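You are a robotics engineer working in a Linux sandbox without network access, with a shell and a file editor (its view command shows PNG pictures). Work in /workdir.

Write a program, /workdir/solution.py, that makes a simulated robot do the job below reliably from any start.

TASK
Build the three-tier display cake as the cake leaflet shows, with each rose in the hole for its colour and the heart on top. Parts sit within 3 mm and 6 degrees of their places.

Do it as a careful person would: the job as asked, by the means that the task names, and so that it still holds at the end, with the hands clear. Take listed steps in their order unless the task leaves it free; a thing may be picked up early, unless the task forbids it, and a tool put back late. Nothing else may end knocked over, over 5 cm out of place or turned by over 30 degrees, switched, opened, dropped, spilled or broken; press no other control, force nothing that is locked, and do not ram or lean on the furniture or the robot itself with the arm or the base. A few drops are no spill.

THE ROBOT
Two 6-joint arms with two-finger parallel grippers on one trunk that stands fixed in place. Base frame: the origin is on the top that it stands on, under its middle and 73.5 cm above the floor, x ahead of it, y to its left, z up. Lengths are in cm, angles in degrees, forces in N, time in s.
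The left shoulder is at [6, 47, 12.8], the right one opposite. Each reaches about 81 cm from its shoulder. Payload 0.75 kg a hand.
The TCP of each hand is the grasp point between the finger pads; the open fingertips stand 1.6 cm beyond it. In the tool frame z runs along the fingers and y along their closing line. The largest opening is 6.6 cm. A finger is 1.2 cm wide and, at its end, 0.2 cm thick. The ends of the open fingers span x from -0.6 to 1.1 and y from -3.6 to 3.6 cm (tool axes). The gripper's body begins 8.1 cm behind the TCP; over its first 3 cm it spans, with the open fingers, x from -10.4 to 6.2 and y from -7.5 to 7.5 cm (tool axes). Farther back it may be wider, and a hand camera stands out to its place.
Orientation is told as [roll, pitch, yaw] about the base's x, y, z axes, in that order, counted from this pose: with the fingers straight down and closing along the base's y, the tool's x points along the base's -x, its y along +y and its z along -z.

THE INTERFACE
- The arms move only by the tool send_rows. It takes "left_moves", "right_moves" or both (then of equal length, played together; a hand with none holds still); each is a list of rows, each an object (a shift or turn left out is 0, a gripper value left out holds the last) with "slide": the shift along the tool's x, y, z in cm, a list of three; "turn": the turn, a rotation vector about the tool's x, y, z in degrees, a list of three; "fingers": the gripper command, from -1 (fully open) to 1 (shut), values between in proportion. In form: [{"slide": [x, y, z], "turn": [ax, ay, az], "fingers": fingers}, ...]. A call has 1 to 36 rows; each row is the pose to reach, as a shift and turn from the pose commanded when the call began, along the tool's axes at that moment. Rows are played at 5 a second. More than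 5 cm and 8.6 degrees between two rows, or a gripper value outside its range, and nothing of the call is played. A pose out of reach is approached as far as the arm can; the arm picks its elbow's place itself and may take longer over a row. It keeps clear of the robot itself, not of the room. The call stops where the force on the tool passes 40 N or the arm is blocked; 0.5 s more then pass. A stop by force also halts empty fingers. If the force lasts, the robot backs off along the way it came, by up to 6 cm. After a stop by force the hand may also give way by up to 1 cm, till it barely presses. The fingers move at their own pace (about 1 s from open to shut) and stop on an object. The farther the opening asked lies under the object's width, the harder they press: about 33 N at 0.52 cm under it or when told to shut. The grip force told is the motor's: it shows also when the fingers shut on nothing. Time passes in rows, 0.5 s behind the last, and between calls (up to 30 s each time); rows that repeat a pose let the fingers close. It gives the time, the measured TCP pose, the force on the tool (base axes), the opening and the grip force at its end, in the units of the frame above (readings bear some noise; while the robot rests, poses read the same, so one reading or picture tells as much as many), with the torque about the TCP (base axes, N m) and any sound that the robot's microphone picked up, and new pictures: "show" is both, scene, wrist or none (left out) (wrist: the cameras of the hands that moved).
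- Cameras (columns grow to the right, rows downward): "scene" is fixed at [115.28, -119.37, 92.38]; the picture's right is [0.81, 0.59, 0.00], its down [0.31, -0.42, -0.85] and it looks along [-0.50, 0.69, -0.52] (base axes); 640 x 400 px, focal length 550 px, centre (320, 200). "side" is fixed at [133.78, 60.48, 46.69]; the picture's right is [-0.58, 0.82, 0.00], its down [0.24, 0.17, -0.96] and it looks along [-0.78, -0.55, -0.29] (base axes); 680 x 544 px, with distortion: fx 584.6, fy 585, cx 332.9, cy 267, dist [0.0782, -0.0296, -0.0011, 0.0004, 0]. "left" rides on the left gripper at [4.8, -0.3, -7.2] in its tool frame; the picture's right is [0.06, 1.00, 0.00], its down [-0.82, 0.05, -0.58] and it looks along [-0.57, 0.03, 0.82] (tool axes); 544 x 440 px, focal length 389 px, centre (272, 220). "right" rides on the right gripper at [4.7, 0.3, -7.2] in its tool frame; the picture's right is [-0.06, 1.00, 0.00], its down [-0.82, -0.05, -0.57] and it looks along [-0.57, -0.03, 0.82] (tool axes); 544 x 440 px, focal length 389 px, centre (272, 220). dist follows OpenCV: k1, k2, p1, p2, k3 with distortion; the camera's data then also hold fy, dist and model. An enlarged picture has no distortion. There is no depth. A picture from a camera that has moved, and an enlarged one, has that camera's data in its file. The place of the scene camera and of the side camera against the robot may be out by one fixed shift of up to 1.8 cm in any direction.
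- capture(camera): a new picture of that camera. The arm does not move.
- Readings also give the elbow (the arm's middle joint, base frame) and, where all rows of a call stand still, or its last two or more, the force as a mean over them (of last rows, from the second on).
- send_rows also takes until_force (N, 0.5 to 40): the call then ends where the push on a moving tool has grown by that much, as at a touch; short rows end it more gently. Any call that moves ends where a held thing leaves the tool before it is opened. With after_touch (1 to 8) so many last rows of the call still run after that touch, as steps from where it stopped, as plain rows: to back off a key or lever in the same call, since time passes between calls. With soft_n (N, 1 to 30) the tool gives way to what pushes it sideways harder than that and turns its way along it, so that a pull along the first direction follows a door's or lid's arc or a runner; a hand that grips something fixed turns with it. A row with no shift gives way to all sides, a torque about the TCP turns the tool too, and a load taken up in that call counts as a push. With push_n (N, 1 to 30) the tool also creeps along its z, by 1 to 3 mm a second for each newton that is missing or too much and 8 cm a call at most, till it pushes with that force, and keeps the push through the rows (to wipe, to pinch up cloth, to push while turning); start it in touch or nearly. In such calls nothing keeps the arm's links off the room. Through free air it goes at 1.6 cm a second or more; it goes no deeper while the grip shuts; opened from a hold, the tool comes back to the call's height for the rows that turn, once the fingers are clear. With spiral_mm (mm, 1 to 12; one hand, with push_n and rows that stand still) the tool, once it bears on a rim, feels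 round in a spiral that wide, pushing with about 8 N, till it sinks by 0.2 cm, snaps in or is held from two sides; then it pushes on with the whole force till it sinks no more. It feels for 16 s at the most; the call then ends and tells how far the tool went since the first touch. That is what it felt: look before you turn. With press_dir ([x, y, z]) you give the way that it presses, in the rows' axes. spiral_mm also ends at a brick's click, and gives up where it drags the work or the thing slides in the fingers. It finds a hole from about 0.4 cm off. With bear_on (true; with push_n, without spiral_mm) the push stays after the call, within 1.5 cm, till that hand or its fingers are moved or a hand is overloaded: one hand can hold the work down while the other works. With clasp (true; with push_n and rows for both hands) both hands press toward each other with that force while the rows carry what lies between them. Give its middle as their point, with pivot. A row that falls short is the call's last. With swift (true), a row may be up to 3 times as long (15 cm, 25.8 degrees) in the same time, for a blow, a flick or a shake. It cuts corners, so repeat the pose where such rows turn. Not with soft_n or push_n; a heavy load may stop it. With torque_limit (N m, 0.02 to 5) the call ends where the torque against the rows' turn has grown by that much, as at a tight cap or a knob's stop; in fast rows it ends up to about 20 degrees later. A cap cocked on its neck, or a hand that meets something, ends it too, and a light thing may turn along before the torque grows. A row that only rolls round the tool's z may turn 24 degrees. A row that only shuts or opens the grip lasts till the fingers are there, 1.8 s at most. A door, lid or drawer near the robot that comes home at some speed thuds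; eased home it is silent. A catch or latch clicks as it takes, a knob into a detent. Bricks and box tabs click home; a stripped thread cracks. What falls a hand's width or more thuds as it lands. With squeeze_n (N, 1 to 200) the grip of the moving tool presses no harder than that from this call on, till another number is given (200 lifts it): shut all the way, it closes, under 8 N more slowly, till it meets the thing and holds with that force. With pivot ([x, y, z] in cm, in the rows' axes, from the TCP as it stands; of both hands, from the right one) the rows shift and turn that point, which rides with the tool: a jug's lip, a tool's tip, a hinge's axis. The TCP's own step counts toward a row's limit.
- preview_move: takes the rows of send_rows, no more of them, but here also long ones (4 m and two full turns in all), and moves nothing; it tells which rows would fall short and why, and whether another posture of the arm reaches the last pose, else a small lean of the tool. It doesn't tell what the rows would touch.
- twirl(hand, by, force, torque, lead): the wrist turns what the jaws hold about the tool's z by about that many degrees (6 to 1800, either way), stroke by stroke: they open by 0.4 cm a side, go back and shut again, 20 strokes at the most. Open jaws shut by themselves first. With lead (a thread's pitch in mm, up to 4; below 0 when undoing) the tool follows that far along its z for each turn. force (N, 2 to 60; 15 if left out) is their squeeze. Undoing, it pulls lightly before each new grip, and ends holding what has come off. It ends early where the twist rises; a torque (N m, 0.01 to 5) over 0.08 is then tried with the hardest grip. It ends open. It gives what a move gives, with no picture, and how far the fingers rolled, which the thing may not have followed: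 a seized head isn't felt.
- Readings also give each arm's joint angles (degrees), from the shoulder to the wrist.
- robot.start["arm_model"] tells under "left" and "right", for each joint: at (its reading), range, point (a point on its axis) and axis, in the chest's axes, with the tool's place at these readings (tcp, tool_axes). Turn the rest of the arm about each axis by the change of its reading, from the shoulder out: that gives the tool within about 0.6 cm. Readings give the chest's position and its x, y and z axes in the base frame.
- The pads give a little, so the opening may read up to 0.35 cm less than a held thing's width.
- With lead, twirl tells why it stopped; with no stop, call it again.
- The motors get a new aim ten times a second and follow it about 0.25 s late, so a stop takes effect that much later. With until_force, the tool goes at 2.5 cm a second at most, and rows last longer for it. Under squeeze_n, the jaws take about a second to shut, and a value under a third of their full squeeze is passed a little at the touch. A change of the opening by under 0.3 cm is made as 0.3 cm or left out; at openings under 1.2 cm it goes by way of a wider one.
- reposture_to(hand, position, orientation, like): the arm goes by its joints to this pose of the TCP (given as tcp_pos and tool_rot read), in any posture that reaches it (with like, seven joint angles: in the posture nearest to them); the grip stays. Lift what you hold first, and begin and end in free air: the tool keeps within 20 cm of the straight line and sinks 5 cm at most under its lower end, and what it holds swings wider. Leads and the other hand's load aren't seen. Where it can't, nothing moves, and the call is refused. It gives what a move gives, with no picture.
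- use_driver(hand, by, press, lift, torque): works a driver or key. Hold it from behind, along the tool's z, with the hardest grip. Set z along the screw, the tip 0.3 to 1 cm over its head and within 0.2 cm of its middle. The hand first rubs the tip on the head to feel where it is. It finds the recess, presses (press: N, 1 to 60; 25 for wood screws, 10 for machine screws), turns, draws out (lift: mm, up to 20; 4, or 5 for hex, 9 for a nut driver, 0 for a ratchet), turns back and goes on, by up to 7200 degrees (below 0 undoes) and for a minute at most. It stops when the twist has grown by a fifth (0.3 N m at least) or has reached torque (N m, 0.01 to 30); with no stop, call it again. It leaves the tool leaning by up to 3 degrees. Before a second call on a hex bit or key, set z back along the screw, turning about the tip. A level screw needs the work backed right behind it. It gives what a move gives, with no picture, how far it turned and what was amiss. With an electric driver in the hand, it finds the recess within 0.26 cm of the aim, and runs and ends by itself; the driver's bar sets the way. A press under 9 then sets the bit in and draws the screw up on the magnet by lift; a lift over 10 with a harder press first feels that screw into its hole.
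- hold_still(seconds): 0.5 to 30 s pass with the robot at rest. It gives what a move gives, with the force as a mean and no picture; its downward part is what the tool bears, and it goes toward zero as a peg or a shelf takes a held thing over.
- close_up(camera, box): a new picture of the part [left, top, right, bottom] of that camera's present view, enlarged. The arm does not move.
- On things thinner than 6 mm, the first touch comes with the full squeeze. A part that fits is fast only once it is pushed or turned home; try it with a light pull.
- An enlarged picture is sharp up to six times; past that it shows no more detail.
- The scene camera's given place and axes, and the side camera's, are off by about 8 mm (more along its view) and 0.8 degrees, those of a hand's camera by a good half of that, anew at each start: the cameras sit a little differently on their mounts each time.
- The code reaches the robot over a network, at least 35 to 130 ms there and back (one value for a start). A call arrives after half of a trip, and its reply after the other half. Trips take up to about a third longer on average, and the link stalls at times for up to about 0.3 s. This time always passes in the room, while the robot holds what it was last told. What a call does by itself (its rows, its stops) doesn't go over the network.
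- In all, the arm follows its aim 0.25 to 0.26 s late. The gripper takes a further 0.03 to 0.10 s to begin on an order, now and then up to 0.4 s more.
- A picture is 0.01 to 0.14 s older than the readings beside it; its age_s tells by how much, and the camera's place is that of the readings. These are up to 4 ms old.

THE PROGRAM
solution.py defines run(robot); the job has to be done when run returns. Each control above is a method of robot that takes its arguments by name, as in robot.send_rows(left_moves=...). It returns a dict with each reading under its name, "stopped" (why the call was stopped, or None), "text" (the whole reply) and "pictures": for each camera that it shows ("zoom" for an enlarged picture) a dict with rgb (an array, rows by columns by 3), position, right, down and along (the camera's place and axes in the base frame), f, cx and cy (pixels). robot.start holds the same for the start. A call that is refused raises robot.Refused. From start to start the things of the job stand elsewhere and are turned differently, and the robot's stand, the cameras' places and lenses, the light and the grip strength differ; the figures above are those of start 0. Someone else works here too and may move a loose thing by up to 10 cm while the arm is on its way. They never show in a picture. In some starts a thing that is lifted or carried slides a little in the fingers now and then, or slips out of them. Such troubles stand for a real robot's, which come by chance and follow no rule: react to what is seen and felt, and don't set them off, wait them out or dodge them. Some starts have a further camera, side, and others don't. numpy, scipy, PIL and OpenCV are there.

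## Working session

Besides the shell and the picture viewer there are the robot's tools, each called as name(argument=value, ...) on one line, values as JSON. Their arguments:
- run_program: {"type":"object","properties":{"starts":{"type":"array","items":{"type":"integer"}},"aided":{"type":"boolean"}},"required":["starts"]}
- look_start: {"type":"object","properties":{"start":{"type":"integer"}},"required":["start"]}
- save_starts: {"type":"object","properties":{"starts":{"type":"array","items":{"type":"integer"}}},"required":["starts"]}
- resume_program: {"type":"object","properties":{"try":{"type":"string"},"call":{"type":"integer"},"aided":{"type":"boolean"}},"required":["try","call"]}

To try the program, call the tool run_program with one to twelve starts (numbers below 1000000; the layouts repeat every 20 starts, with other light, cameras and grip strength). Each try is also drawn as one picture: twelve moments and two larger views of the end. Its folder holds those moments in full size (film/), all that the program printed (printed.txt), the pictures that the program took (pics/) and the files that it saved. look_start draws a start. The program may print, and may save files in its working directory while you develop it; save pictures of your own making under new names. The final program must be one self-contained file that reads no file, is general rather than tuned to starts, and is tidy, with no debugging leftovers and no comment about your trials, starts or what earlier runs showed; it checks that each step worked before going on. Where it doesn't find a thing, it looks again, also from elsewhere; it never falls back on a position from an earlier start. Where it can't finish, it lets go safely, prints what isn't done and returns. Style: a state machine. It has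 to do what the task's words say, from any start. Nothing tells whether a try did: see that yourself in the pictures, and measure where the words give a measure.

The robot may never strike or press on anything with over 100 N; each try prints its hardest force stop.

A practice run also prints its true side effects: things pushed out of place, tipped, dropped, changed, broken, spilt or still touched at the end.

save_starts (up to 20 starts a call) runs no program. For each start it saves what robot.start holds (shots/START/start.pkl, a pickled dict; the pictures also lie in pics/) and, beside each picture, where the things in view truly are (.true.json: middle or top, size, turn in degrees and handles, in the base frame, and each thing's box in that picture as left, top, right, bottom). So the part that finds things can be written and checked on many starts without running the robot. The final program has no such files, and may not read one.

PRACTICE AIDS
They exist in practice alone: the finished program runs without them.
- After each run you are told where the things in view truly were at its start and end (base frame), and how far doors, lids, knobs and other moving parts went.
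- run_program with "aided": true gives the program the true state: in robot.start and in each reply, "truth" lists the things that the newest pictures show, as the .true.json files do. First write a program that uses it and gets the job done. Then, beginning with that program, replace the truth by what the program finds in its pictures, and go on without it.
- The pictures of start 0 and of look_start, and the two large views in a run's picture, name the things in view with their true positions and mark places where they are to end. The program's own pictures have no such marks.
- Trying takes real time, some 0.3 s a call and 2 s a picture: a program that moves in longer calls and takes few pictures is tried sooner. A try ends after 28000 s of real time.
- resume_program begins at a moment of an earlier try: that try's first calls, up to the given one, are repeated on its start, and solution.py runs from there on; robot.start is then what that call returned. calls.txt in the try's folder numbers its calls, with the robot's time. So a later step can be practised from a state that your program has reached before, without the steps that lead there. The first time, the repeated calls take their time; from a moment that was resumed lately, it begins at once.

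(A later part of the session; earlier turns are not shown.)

```bash
cd /workdir && cat src/65_scene.py
```

```text
# ---------------------------------------------------------------------------------------------- the scene

KIT = {"bottom": 1, "middle": 1, "top": 1, **SMALL_PARTS}
USUAL_BOARD, USUAL_LEAFLET = pose([45, 0, 0]), pose([29, 0, 0])
NAMES = {kind: kind for kind in SHAPES} | {tier: tier + " tier" for tier in TIER_TOP} | {rose: rose + " rose" for rose in ROSES}
WHOLE_TABLE = [(48, -27, 2), (48, 0, 2), (48, 27, 2)]


def flat_spread(shift, angle):
    """The doubt of something that lies flat on the table."""
    return spread([shift, shift, 0.001], [0.001, 0.001, angle])


def fit_mount(mount, views):
    """The camera's pose in the tool's axes, from its views of the fingers, which are given in those axes."""
    camera = Thing(mount)
    for reaches in ((40, 28, 18, 10), (8, 5, 3)):
        start, camera.at, camera.doubt = camera.at, mount, spread(0.4, 0.5)
        for view, fingers in views:
            view.bearer, view.offset = camera, np.eye(4)
            adjust([view], fingers, [camera], reaches, start=[start])
            start = camera.at
    return camera.at


def presence(body, views, others):
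    """How much of a body the views show where it should be, and how much of it they show to be something else."""
    points, labels = probes_of(body.kind)
    shown = absent = 0
    for view in views:
        if view.may_show(body) and (weight := view.detail(body)):
            sight = ((apply(inverse(body.at), view.eye) - body.shape.middle) @ SIGHT_LINES.T).argmax()
            chances = view.chances_in_sight(apply(body.at, points[sight, :INNER_PROBES]), set(others) - {body})
            own = (chances[:, body.labels].sum(1) + chances[np.arange(INNER_PROBES), labels[sight]]).mean() / 2
            shown, absent = shown + weight * own, absent + weight * ((chances.sum(1) - chances[:, FINGER]).mean() - own)
    return shown, absent


def hole_shows(part, views, others):
    """Whether the views show the hole bare in which a part should sit."""
    points = apply(part.seat.at, 0.25 * heading(np.arange(0, 360, 60)) + SUNK[part.kind] * UP)
    label = RINGS[part.kind][1] if part.kind in RINGS else BORE
    return sum(view.detail(part) * view.chances_in_sight(points, set(others) - {part})[:, label].mean() for view in views) > 0.6


def turn_by_feet(tier, views, others):
    """The turn about its axis that puts a tier's feet where the views show feet; 0 unless that is clear."""
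    angles = np.arange(0, 360, 5)
    ring = apply(tier.at, three(length(tier.shape.drums[-1, :2]), 180)[0] @ np.swapaxes(spin(2, angles), 1, 2) + 0.3 * UP)
    votes = np.zeros(len(angles))
    for view in views:
        toward = unit((view.eye - tier.middle) * [1, 1, 0])
        front = spin(2, np.array([-40, -15, 15, 40])) @ toward * 0.9
        points = (ring[:, None] + front).reshape(-1, 3)
        pixels = view.project(points)
        far, label, _ = cast_all([other for other in others if view.may_show(other)] + view.screens(), view.eye, view.rays(pixels))
        seen = view.shows(points) & ((far > length(points - view.eye)) | (label == FOOT))
        votes += (seen * (view.chances_at(pixels[None])[0][:, [FOOT, PLATE, KNOB]] @ [1, 0.7, 0.7] - 0.25)).reshape(len(angles), -1).mean(1)
    votes = votes.reshape(3, -1).sum(0)
    return angles[votes.argmax()] if votes.max() > max(votes[0], 0) + 0.25 else 0


class Scene:
    """What is known of the things on the table, and the looking that keeps it true."""

    def __init__(self, robot, arms):
        self.robot, self.arms = robot, arms
        self.camera = View(robot.start["pictures"]["scene"])
        self.board = Body("board", USUAL_BOARD)
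        self.bodies, self.strayed, self.lost_at = [self.board], [], []

    def of_kind(self, *kinds):
        return [body for body in self.bodies if body.kind in kinds]

    def missing(self):
        return [kind for kind, count in KIT.items() for _ in range(count - len(self.of_kind(kind)))]

    def zoom(self, point, half):
        """The scene camera's enlarged view of what lies within about `half` of a point."""
        camera, point = self.camera, np.asarray(point, float)
        reach = np.clip(half * camera.f / length(point - camera.eye) / camera.size[1], 1 / 12, 0.45) * camera.size
        centre = np.clip(camera.project(point), reach, camera.size - reach)
        box = np.round(np.r_[centre - reach, centre + reach]).astype(int).tolist()
        view = View(self.robot.close_up(camera="scene", box=box)["pictures"]["zoom"], camera)
        view.obstacles = [body for arm in self.arms for body in arm.bodies()]
        return view

    def hand_view(self, arm):
        view = View(arm.picture(), arm.hand, arm.mount)
        view.riders = [(kind, inverse(arm.mount) @ at) for kind, at in arm.fingers()]
        view.obstacles = [body for other in self.arms if other is not arm for body in other.bodies()]
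        view.arm, view.q, view.is_sure = arm, arm.q, len(arm.calibration.sightings) > 3
        return view

    def find_board(self):
        """Finds the board, the leaflet and the scene camera's true pose; tells whether it did."""
        view, told, trials = self.zoom(USUAL_BOARD[:3, 3], 42), self.camera.at, []
        view.ride_on(None)
        for shift in itertools.product((0, -2.5, 2.5), (0, -2.5, 2.5), (0,)):
            board = Body("board", raised(USUAL_BOARD, shift), flat_spread(2.5, 0.001))
            view.at, view.doubt = told, spread(1.5, 0.8)
            outlines = adjust([view], [board], [view, board], (12, 8, 5, 3), start=[rough_camera(view, [board])])
            trials.append((agreement(outlines), len(trials), view.at, board.at))
            if trials[-1][0] > 0.5:
                break
        fit, _, view.at, self.board.at = max(trials)
        self.camera.at, self.camera.doubt, self.board.doubt = view.at, spread(0.5, 0.3), flat_spread(0.1, 0.1)
        self.find_leaflet(view)
        return fit > 0.2

    def find_leaflet(self, view):
        leaflet = Body("leaflet", USUAL_LEAFLET, flat_spread(6, 8))
        adjust([view], [leaflet], [leaflet], (50, 35, 24, 16, 10, 6, 4), self.bodies)
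        self.bodies = [body for body in self.bodies if body.kind != "leaflet"] + [leaflet]

    def loosen(self, body, slack=1.0):
        """Allows for what may have happened to a body since it was last seen."""
        if body.is_held():
            hand = body.bearer.at
            axes = lever(body.middle - apply(hand, PAD)) @ np.kron(np.eye(2), hand[:3, :3])
            body.doubt = axes @ spread([0.15 * slack, 0.05, 0.15 * slack], np.array([2, 4, 2]) * slack) @ axes.T
        elif body.seat:
            body.doubt = spread(0.02 * slack, 0.2 * slack)
        elif body.kind in ("bottom", "leaflet", "board"):
            body.doubt = body.doubt + flat_spread(0.06 * slack, 0.4 * slack)
        else:
            body.doubt = body.doubt + spread(0.06 * slack, 1.5 * slack)

    def other_poses(self, body, views):
        """Poses that a body may have instead of the one it is thought to have."""
        if body.is_held():
            hand = body.bearer.at
            return [nudged(body.at, np.r_[0, 0, 0, angle * hand[:3, 1]], apply(hand, PAD)) for angle in (-70, -45, -20, 20, 45, 70)]
        if body.kind not in SMALL_PARTS:
            return [body.at @ pose(rot=spin(2, angle)) for angle in (-40, -20, 20, 40, 60)]
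        poses = Search(views, set(self.bodies) - {body}).likely_poses(body.kind, body.middle + [[-3.5], [3.5]])
        return poses + [body.at @ pose(7.6 * UP, spin(0, 180))] * (body.kind == "pillar")

    def refit(self, body, views, poses=None):
        """Fits a body afresh with all that it bears, from several poses.  It stays unless one is clearly better."""
        group = [other for other in self.bodies if body in other.chain()]

        def merit():
            shown, absent = presence(body, views, self.bodies)
            return self.fit_of(group, views)[0] + 0.5 * (shown - absent) / (shown + absent + 0.3)

        poses = [body.at] + self.other_poses(body, views) if poses is None else poses
        trials = [(max(merit() + 0.15, 0.4), -1, body.at, body.doubt)]
        self.loosen(body, 4 if body.is_held() else 15)
        doubt = body.doubt
        for at in poses:
            body.at, body.doubt = at, doubt
            adjust(views, group, [body], (22, 14, 9, 6, 4), self.bodies)
            trials.append((merit(), len(trials), body.at, body.doubt))
        body.at, body.doubt = max(trials)[2:]

    def fit_of(self, bodies, views, outlines=None):
        """The share of some bodies' outlines that lies on edges, and how many points of them the views show well."""
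        outlines = outlines or [outline.seek(4) for outline in outlines_of(views, bodies, self.bodies)]
        weighed = [(outline, outline.view.detail(outline.body)) for outline in outlines if outline.body in bodies]
        count = sum(weight * len(outline.own) for outline, weight in weighed)
        return sum(weight * outline.matched().sum() for outline, weight in weighed) / (count + 5), count

    def is_amiss(self, body, views, outlines=None, beyond_doubt=False):
        """Whether the views speak against a body being where it is thought to be."""
        shown, absent = presence(body, views, self.bodies) if body.kind in KIT else (1, 0)
        fit, count = self.fit_of([body], views, outlines)
        if beyond_doubt:
            return absent > max(0.35, 4 * shown) or (body.kind in TIER_TOP and count > 20 * body.radius and fit < 0.12)
        return absent > max(0.3, shown) or (count > 12 * body.radius and fit < 0.2)

    def lose(self, body):
        """Forgets a body and all that it bears.  The cake itself is kept, to be found again as a whole."""
        print(f"The {NAMES[body.kind]} is not where it was.")
        self.lost_at.append(body.middle)
        for arm in self.arms:
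            arm.held = None if arm.held is body else arm.held
        if body.kind == "bottom":
            self.strayed = [other for other in self.bodies if body in other.chain()]
        self.bodies = [other for other in self.bodies if body not in other.chain()]

    def look(self, arms, point=None, half=7, in_touch=False):
        """Takes pictures from the hands, and of a point with the scene camera, and brings what they show up to date."""
        for arm in arms:
            arm.believe(arm.calibration.hand(arm.q))
            if arm.held and arm.is_shut():
                self.lose(arm.held)
            if in_touch or arm.is_laden():
                arm.hand.doubt = arm.hand.doubt + spread(0.12, 0.35)
        views = [self.hand_view(arm) for arm in arms] + ([] if point is None else [self.zoom(point, half)])
        shown = [body for body in self.bodies if any(view.may_show(body) for view in views)]
        movable = [body for body in shown if body is not self.board and not (body.seat and body.kind in SMALL_PARTS)]
        for body in movable:
            self.loosen(body)
        self.camera.doubt = self.camera.doubt + spread(0.005, 0.005)
        lookers = [arm.hand for arm in arms] + [self.camera]
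        before = [(item, item.offset, item.doubt) for item in lookers + movable]
        starts = [self.rough_hand(view, shown) for view in views[:len(arms)]]
        outlines = adjust(views, shown, lookers + movable, (12, 7, 4, 3), start=starts)
        if amiss := [body for body in movable if self.is_amiss(body, views, outlines)]:
            for item, offset, doubt in before:
                item.offset, item.doubt = offset, doubt
            sound = [body for body in shown if not set(amiss) & set(body.chain())]
            outlines = adjust(views, sound, lookers + [body for body in movable if body in sound], (12, 7, 4, 3), shown, starts)
        for part in shown:
            if part.seat and part.kind in SMALL_PARTS and hole_shows(part, views, shown):
                part.leave_seat()
                amiss.append(part)
        for body in sorted(amiss, key=lambda body: -body.radius):
            if body.kind == "leaflet":
                self.find_leaflet(self.zoom(USUAL_BOARD[:3, 3], 42))
            elif body in self.bodies and self.is_amiss(body, views):
                self.refit(body, views)
                if not body.is_held() and self.is_amiss(body, views, beyond_doubt=True):
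                    self.lose(body)
        for tier in set(self.of_kind("top")) & set(shown):
            if not tier.seat and (angle := turn_by_feet(tier, views, self.bodies)):
                tier.at, tier.doubt = tier.at @ pose(rot=spin(2, wrap(angle, 120))), spread(0.1, [1, 1, 5])
                adjust(views, [tier], [tier], (6, 4, 3), shown)
        for arm, view, (_, at, doubt) in zip(arms, views, before):
            view.fit = agreement([outline for outline in outlines if outline.view is view])
            if view.fit < 0.25:
                arm.hand.at, arm.hand.doubt = at, doubt
            elif not in_touch and not arm.is_laden():
                arm.calibration.learn(arm.q, arm.hand.at, np.linalg.inv(arm.hand.doubt) - np.linalg.inv(doubt))
            arm.believe(arm.hand)
            view.ride_on(None)
        return views

    @staticmethod
    def rough_hand(view, bodies):
        """Where a hand's fit is to begin: where it is thought to be, unless that is very doubtful."""
        hand = view.bearer
        to_eye = lever(view.eye - hand.middle)
        view.doubt = to_eye @ hand.doubt @ to_eye.T
        if np.trace(view.doubt[:3, :3]) < 0.1 and np.trace(view.doubt[3:, 3:]) < 0.8:
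            return hand.at
        return rough_camera(view, bodies) @ inverse(view.offset)

    def search(self, views, kinds):
        """Looks through views for missing things of some kinds."""
        for view in views:
            if view.arm:
                view.at = view.arm.calibration.links(view.q)[2] @ view.arm.mount
        large = [body for body in self.of_kind("leaflet", *TIER_TOP) if not body.bearer]
        for body in large:
            self.loosen(body, 3)
        adjust(views, self.bodies, [self.camera] + large, (8, 5, 3))
        search = Search(views, self.bodies)
        for kind in kinds:
            while kind in self.missing() and (body := search.find(kind)):
                if kind == "bottom" and self.strayed:
                    self.bodies, cake, self.strayed = self.bodies + self.strayed, self.strayed[0], []
                    cake.at = body.at
                    self.refit(cake, views, body.at @ pose(rot=spin(2, np.arange(0, 360, 60))))
                    search = Search(views, self.bodies)
                else:
                    self.bodies.append(body)
```

```bash
cd /workdir && cat src/70_plan.py
```

```text
# ---------------------------------------------------------------------------------------------- places

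SUNK = {"pillar": 1.8, "red": 1.67, "pink": 1.67, "yellow": 1.67, "heart": 1.76, "middle": 0.7, "top": 0.7}
PILLAR_RISE = 4.0  # from a tier's top to the feet of the next
SYMMETRY = {"heart": 6, "middle": 3, "top": 3}  # how many turns of a part about its axis fit its place
LEAFLET_STEPS = [("bottom", ("pillar",)), ("bottom", ("pink", "red")), ("bottom", ("middle",)), ("middle", ("pillar",)),
                 ("middle", ("yellow",)), ("middle", ("top",)), ("top", ("heart",))]


class Place(Thing):
    """Where a part of some kind can be put on a bearer.  `sunk` is how deep it goes in; at 0 it only lies there."""

    def __init__(self, kind, bearer, offset, sunk):
        super().__init__(bearer.at @ offset, bearer=bearer)
        self.kind, self.sunk, self.final = kind, sunk, bearer.kind in TIER_TOP
        self.key = bearer.kind, *offset[:2, 3].round()
        self.turns = 1 if kind in SYMMETRY and not sunk else SYMMETRY.get(kind, len(SPINS))
        self.drops = (0, 1.0) if kind in ROSES and self.final else (0,)  # a stem that is well in slides home by itself

    def filled(self):
        """A part as it will sit here."""
        part = Body(self.kind, self.at)
        part.seat = self
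        return part

    def holds(self, body):
        """Whether a body sits in this place, as far as pictures can tell."""
        if body.kind != self.kind:
            return False
        at = inverse(self.at) @ body.at
        turned = wrap(bearing(at[:3, 0]), 360 / SYMMETRY[self.kind]) if self.kind in SYMMETRY else 0
        tilt_limit = 14 if self.kind in ROSES else 5
        middle = np.array([0, 0, 2.7]) if self.kind in ROSES else body.shape.middle
        return length(apply(at, middle) - middle) < 0.27 and angle_between(at[:3, 2], UP) < tilt_limit and abs(turned) < 6


@functools.cache
def places_on(tier, kind):
    """The places on a tier for a kind of part."""
    if kind == "heart":
        offsets = [UP * (KNOB_TOP[tier.kind] - SUNK[kind])]
    elif kind in TIER_TOP:
        offsets = [UP * (TIER_TOP[tier.kind] + PILLAR_RISE)]
    else:
        offsets = HOLES[tier.kind][kind] + UP * (TIER_TOP[tier.kind] - SUNK[kind])
    return [Place(kind, tier, pose(offset), SUNK[kind]) for offset in offsets]


def resting_places(part, board, bodies):
    """Where a part can be put down to be taken anew: free bores of the racks first, then free spots to lie on."""
    kind, loose = part.kind, [body for body in bodies if body.kind not in ("table", "board")]

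    def room(points):
        return np.min([body.distance(apply(board.at, points), 9) for body in loose], 0)

    if kind in SMALL_PARTS:
        bores = np.array([(x, y + offset, top) for x, y, _, _, top, radius, offsets in RACKS for offset in offsets
                          if (radius > 0.5) == (kind == "pillar")])
        for bore in bores[room(bores) > 2]:
            place = Place(kind, board, pose(bore - SUNK[kind] * UP), SUNK[kind])
            if part.failures[place.key] < 2:
                yield place
    shape = SHAPES[kind]
    spots = np.array(list(itertools.product(np.arange(-17, 19, 1.0), np.arange(-50, 51, 1.0), [0])))
    beyond = np.maximum(np.maximum(MAT_X[0] - spots[:, 0], spots[:, 0] - MAT_X[1]), np.abs(spots[:, 1]) - MAT_Y[1])
    spots[:, 2] = np.where(beyond < 0, BOARD_TOP, 0)
    racks = np.min([length(np.maximum(np.abs(spots[:, :2] - (x, y)) - (wide, long), 0)) for x, y, wide, long, *_ in RACKS], 0)
    free = np.minimum.reduce([room(spots + UP), racks + 1, np.abs(beyond - 0.4) + 1]) - shape.radius
    free[apply(board.at, spots)[:, 0] > 62] = 0
    worth = np.minimum(free, 3) - 0.02 * np.abs(spots[:, 1]) - 0.5 * (beyond > 0)
    rest = pose(shape.half[0] * UP, spin(1, 90)) @ pose(-shape.middle) if kind in SMALL_PARTS else pose()
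    for _ in range(14):
        best = np.where(free > 0.7, worth, -np.inf).argmax()
        if free[best] > 0.7:
            free[length(spots - spots[best]) < 7] = 0
            for angle in range(0, 360 if kind in SMALL_PARTS else 120, 30):
                yield Place(kind, board, pose(spots[best], spin(2, angle)) @ rest, 0)


# ---------------------------------------------------------------------------------------------- grasps

PAD = np.array([0.45, 0, 1.0])  # where the fingers are to bear on a part, in the tool's axes
SPINS = np.arange(0, 360, 10)
TILTS = (-120, -100, -80, -66, -57, -54, -45, -35, -20, 0, 15, 27, 36, 43, 50, 56, 62, 68, 75, 82, 90, 105, 120, 140, 160)
FINGER_ROOM = 0.3  # the least between each open finger and the part
STAND_OFF = 4.5  # how far the hand keeps from a grasp before and after it
FINGER_GAP, HAND_GAP = 0.3, 1.3  # the gaps to other things that count as one unit of safety
BALL_EXCESS = 0.3  # how far the balls stand out over the hand that they cover


@dataclasses.dataclass
class Grip:
    """A way to pinch a part about a centre (y, z), with the closing line leaning out of the part's level.

    The hand can turn about that line (tilts) and about the part's axis (spins).  The pads lie `short` of the centre.
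    """

    centre: tuple
    width: float
    worth: float = 0
    lean: float = 0
    short: float = 0
    spins: tuple = tuple(SPINS)
    tilts: tuple = TILTS

    def tools(self, tilt):
        """The tool's poses in the part's axes, for all spins."""
        pad = pose([-self.short * np.sign(tilt), *self.centre], spin(0, self.lean) @ tool_rot(0, tilt))
        return pose(rot=spin(2, SPINS)) @ pad @ pose(-PAD)


ROSE_GRIPS = [Grip((0, 2.9), 2.6), *(Grip((0, 2.75), 2.6, -0.5, lean, tilts=TILTS[3:19]) for lean in (20, -20)),
              *(Grip((0, 2.9), 2.6, -1.0, lean, 0.15, tilts=TILTS[13:18]) for lean in (40, -40)),
              *(Grip((0, 1.85), 3.7, -0.7, lean, tilts=(90,)) for lean in (90, -90))]
GRIPS = {
    "pillar": [Grip((0, 3.5), 1.8, 0.2), Grip((0, 4.2), 1.8)],
    "heart": [Grip((0, 4.4), 0.62, 0.3, spins=(90, 270)), Grip((0, 4.9), 4.5, 0.1, spins=(0, 180)),
              Grip((0, 4.9), 4.5, 0, 0, 0.45, (0, 180)),
              *(Grip((0.56 * side, 4.44), 3.8, -0.3, 45 * side, 0.45, (0, 180)) for side in (1, -1))],
    "middle": [Grip((0, 6.4), 1.74, tilts=TILTS[9:19])], "top": [Grip((0, 5.8), 1.74, tilts=TILTS[9:19])],
    **dict.fromkeys(ROSES, ROSE_GRIPS)}


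class Grasps:
    """The ways to hold a kind of part: a table of tool poses in the part's axes, by grip and tilt and then by spin."""

    def __init__(self, kind):
        rows = [(grip, tilt) for grip in GRIPS[kind] for tilt in grip.tilts]
        self.kind, self.widths = kind, np.array([grip.width for grip, _ in rows])
        self.tools = np.array([grip.tools(tilt) for grip, tilt in rows])
        self.allowed = np.array([np.isin(SPINS, grip.spins) for grip, _ in rows])
        self.worth = np.array([grip.worth - 0.006 * abs(tilt - 48) for grip, tilt in rows])[:, None]

    def safety(self, arm, at, bodies, allowed=True):
        """For each grasp on a part at a pose how safe the arm's posture is; 1 is ample, under 0 it can't be."""
        tools = at @ self.tools
        result = np.where(allowed, spare_travel(arm.joints_for(tools)), -1)
        for width in np.unique(self.widths):
            some = (result > 0) & (self.widths == width)[:, None]
            if some.any():
                result[some] = tool_safety(arm, tools[some], width + 2 * FINGER_ROOM, bodies, Body(self.kind, at))
        return result

    def at_place(self, arm, place, bodies):
        """For each grasp how safely the part can be put in a place, at the best of its turns there."""
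        table = np.max([self.safety(arm, raised(place.at, drop * UP), bodies) - 0.1 * drop for drop in place.drops], 0)
        return np.max([np.roll(table, shift, 1) for shift in range(0, len(SPINS), len(SPINS) // place.turns)], 0)

    def best(self, *tables):
        """The index of the best grasp for all of the tables, and its least safety."""
        least = np.min(tables, 0)
        merit = np.minimum(least, 1.2) + 0.1 * np.sum(tables, 0) + self.worth * np.clip(least, 0, 1)
        index = np.unravel_index(merit.argmax(), merit.shape)
        return index, least[index]


grasps_of = functools.cache(Grasps)


def tool_safety(arm, tools, opening, bodies, part):
    """How safe the arm is at tool poses where its open fingers stand about a part."""
    q = arm.joints_for(tools)
    result = np.minimum(spare_travel(q), spare_travel(arm.joints_for(raised(tools, 2 * UP))) + 0.5).clip(None, 2)
    some = result > 0
    result[some] = np.minimum(result[some], finger_clearance(tools[some], opening, bodies, 2 * FINGER_GAP) / FINGER_GAP)
    some = result > 0
    gaps = clearance(arm.balls(q[some], opening), bodies + [part], 2 * HAND_GAP) + BALL_EXCESS
    result[some] = np.minimum(result[some], gaps / HAND_GAP)
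    return result


# ---------------------------------------------------------------------------------------------- planning

@dataclasses.dataclass
class Transfer:
    """A part that an arm is to take by a grasp (an index into the table) and put in a place."""

    arm: Arm
    part: Body
    place: Place
    grasp: tuple
    safety: float

    def __lt__(self, other):
        return self.safety < other.safety

    @property
    def tool(self):
        """The tool's pose in the part's axes."""
        return grasps_of(self.part.kind).tools[self.grasp]

    @property
    def width(self):
        return grasps_of(self.part.kind).widths[self.grasp[0]]


class Planner:
    """Chooses transfers among bodies as they lie now, or as they will lie later."""

    def __init__(self, arms, board, bodies):
        self.arms, self.board, self.bodies = arms, board, bodies
        self.loose = [body for body in bodies if body.kind in SUNK and not body.seat]
        self.picking, self.placing = functools.cache(self.picking), functools.cache(self.placing)

    def others(self, part):
        return [body for body in self.bodies if body is not part]

    def picking(self, arm, part):
        grasps = grasps_of(part.kind)
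        table = grasps.safety(arm, part.at, self.others(part), grasps.allowed)
        return np.minimum(table, 2 - 0.35 * part.failures[arm.side])

    def placing(self, arm, place):
        middle = apply(place.at, SHAPES[place.kind].middle)
        return grasps_of(place.kind).at_place(arm, place, [body for body in self.bodies if length(body.middle - middle) > 1.5])

    def is_blocked(self, part, place):
        """Whether another loose part lies where this one is to go."""
        balls = moved_balls(raised(place.at, place.sunk * UP), body_balls(part.kind))
        return clearance(balls[None], set(self.loose) - {part}, 1)[0] < 0.3

    def direct(self, part, place):
        """The safest way to bring a part to a place in one go."""
        best, free = grasps_of(part.kind).best, not self.is_blocked(part, place)
        return max(Transfer(arm, part, place, *best(self.picking(arm, part), free * self.placing(arm, place))) for arm in self.arms)

    def amended(self, transfer, tool):
        """The transfer by the best of the grasps that are like a pose of the tool."""
        arm, part, grasps = transfer.arm, transfer.part, grasps_of(transfer.part.kind)
        apart = length(turn_of((inverse(tool) @ part.at @ grasps.tools)[..., :3, :3].reshape(-1, 3, 3))).reshape(grasps.allowed.shape)
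        like = grasps.allowed & (apart < 15) & (grasps.widths == transfer.width)[:, None]
        picking = np.minimum(grasps.safety(arm, part.at, self.others(part), like), 1.3) * (1 - apart.clip(0, 15) / 40)
        return Transfer(arm, part, transfer.place, *grasps.best(picking, self.placing(arm, transfer.place).clip(0.05)))

    def allotted(self, parts, places):
        """Direct transfers that fill the places with parts of their kinds, shared out so that all are safest."""
        transfers = []
        for kind in sorted({place.kind for place in places}):
            table = [[self.direct(part, place) for place in places if place.kind == kind] for part in parts if part.kind == kind]
            if table:
                costs = [[-min(max(t.safety, 0), 1) ** 0.5 - 0.01 * t.safety for t in row] for row in table]
                transfers += [table[row][column] for row, column in zip(*linear_sum_assignment(costs))]
        return transfers

    def urgency(self, transfer, places):
        """How hard the transfer would be once the other places are filled."""
        grasps = grasps_of(transfer.part.kind)
        filled = self.others(transfer.part) + [place.filled() for place in places if place is not transfer.place]
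        later = grasps.best(self.picking(transfer.arm, transfer.part), grasps.at_place(transfer.arm, transfer.place, filled))
        return 0.01 * length(transfer.place.middle - transfer.arm.shoulder) - min(later[1], 1)

    def aside(self, part, onward=lambda rest: 1.0, enough=1.0, later=()):
        """The safest transfer to a resting place, or None.  `onward` tells how safely the part can go on from there."""
        grasps, others, best = grasps_of(part.kind), self.others(part), None
        takers = [arm for arm in self.arms if self.picking(arm, part).max() > 0]
        enough = min(enough, max(self.picking(arm, part).max() for arm in self.arms) - 0.1)
        for rest in resting_places(part, self.board, others + list(later)) if takers else ():
            first = max(Transfer(arm, part, rest, *grasps.best(self.picking(arm, part), grasps.at_place(arm, rest, others)))
                        for arm in takers)
            if first.safety > (best.safety if best else 0):
                first.safety = min(first.safety, onward(rest))
                best = first if first.safety > (best.safety if best else 0) else best
            if best and best.safety >= enough:
                break
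        return best

    def detour(self, part, place, then):
        """A transfer to a resting place from which the part can go on to its place, among the bodies of a later plan."""
        grasps, later = grasps_of(part.kind), then.others(part)
        givers = [arm for arm in self.arms if then.placing(arm, place).max() > 0]

        def onward(rest):
            return max(grasps.best(grasps.safety(arm, rest.at, later, grasps.allowed), then.placing(arm, place))[1] for arm in givers)

        return givers and self.aside(part, onward, min(1, max(then.placing(arm, place).max() for arm in givers) - 0.1), later)

    def clearing(self, parts, places):
        """A transfer that takes a loose part out of the way between the other parts and their places, or None."""
        for other in self.loose:
            rest = [part for part in parts if part is not other]
            if any(length(thing.middle - other.middle) < other.radius + 9 for thing in rest + places):
                then = Planner(self.arms, self.board, self.others(other))
                if any(transfer.safety > 0.35 for transfer in then.allotted(rest, places)) and (transfer := self.aside(other)):
                    return transfer
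        return None

    def choose(self, parts, places):
        """The next transfer toward filling the places, or None."""
        transfers, indirect = self.allotted(parts, places), None
        for needed in (0.7, 0.35, 0.02) if transfers else ():
            if safe := [transfer for transfer in transfers if transfer.safety >= needed]:
                return max(safe, key=lambda transfer: self.urgency(transfer, places))
            if indirect is None:
                pairs = {part: place for part in parts for place in places if place.kind == part.kind}
                pairs |= {transfer.part: transfer.place for transfer in transfers}
                indirect = [self.detour(part, place, self) for part, place in pairs.items() if not self.is_blocked(part, place)]
                indirect = [transfer for transfer in indirect + [self.clearing(parts, places)] if transfer]
            if indirect and max(indirect).safety >= max(needed, max(transfers).safety + 0.2 * (max(transfers).safety > 0)):
                return max(indirect)
        return None

    def foresee(self, steps, tiers):
        """A transfer that fetches a part early which the growing cake would put out of reach, or None.

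        `steps` are the leaflet's steps that are left, `tiers` the tiers that are in the cake.
        """
        cake, tiers = [body for body in self.bodies if body not in self.loose], dict(tiers)
        for index, (tier, kinds) in enumerate(steps):
            places = [place for kind in kinds for place in places_on(tiers[tier], kind)]
            later = {kind for _, others in steps[index + 1:] for kind in others} - set(kinds)
            then = Planner(self.arms, self.board, cake + [part for part in self.loose if part.kind in later])
            for transfer in then.allotted(self.loose, places) if index else ():
                detour = transfer.safety < 0.6 and self.detour(transfer.part, transfer.place, then)
                if detour and detour.safety > max(transfer.safety + 0.25 * (transfer.safety > 0), 0.02):
                    return detour
            placed = [place.filled() for place in places]
            cake, tiers = cake + placed, tiers | {body.kind: body for body in placed}
        return None

    def set_down(self, arm, places):
        """The first of some places in which the arm can put what it holds, or else the safest: the part's pose there."""
        part, best = arm.held, (0, None)
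        for place in places:
            turns = pose(rot=spin(2, np.arange(place.turns) * 360 / place.turns))
            poses = np.concatenate([raised(place.at, drop * UP) @ turns for drop in place.drops])
            tools = poses @ inverse(part.offset)
            safety = tool_safety(arm, tools, arm.opening + 2 * FINGER_ROOM, self.others(part), Body(part.kind, place.at))
            merit = np.minimum(safety, 1.3) - 0.2 * np.repeat(place.drops, place.turns)
            index = (merit - 0.002 * np.abs(arm.joints_for(tools) - arm.q).max(1)).argmax()
            if safety[index] > best[0]:
                best = safety[index], Thing(poses[index], bearer=place)
            if best[0] > (0.02 if place.final else 0.6):
                break
        return best[1]


def widest_opening(tool, width, bodies):
    """The opening that leaves the fingers as much room to a part between them as to the things about it."""
    rooms = np.array([1.0, 0.8, 0.65, 0.5, 0.4, FINGER_ROOM])
    gaps = [finger_clearance(tool[None], width + 2 * room, bodies, 2)[0] for room in rooms]
    return min(width + 2 * rooms[(np.minimum(rooms, gaps) + 0.25 * rooms).argmax()], FULL_OPENING)


def way_out(arm, tool, bodies):
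    """The freest straight way for the open hand from a pose, between back along the fingers and upward."""
    ways = unit([UP * share - tool[:3, 2] * (1 - share) for share in (0, 0.3, 0.6, 1)])
    merits = []
    for way in ways:
        tools = np.array([raised(tool, way * far) for far in (0.7, 1.4, 2.2, 3.2, STAND_OFF)])
        q = arm.joints_for(tools)
        merits.append(min(finger_clearance(tools, arm.opening_asked, bodies, 0.5).min(), spare_travel(q).min(),
                          clearance(arm.balls(q, arm.opening_asked), bodies, 1.5).min() / 3) - 0.03 * len(merits))
    return ways[np.argmax(merits)]


def viewpoints(arm, point, away, elevations, other_eye, bodies, screens):
    """Joints, clear of the bodies, at which the hand's camera sees a point past the screens; the nearest come first."""
    count = 1500
    outward = (spin(2, RANDOM.uniform(0, 360, count)) @ spin(1, 90 - RANDOM.uniform(*elevations, count)))[..., 2]
    eyes = point + outward * RANDOM.uniform(away, 1.25 * away, (count, 1))
    roll = np.where(RANDOM.random(count) < 0.6, RANDOM.normal(0, 20, count), RANDOM.uniform(-180, 180, count))
    rot = tool_rot(bearing(-outward), angle_between(outward, UP), roll) @ spin(1, 27)
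    tools = pose(eyes - rot @ CAMERA_IN_TOOL, rot)
    q = arm.joints_for(tools)
    good = (spare_travel(q) > 1) & (np.abs(q[:, 3]) < 125) & (np.abs(tools[:, :2, 3] - [50, 0]) < [28, 60]).all(1)
    good &= np.abs(outward @ unit(other_eye - point)) < 0.87
    good[good] = arm.gaps(q[good], bodies, 3) > 2.8
    sight = np.linspace(point + 4 * outward[good], eyes[good], 12, axis=1)
    good[good] = clearance(np.pad(sight, ((0, 0), (0, 0), (0, 1))), screens, 1) > 0.8
    return sorted(q[good][:12], key=lambda joints: np.abs(joints - arm.q).max())
```

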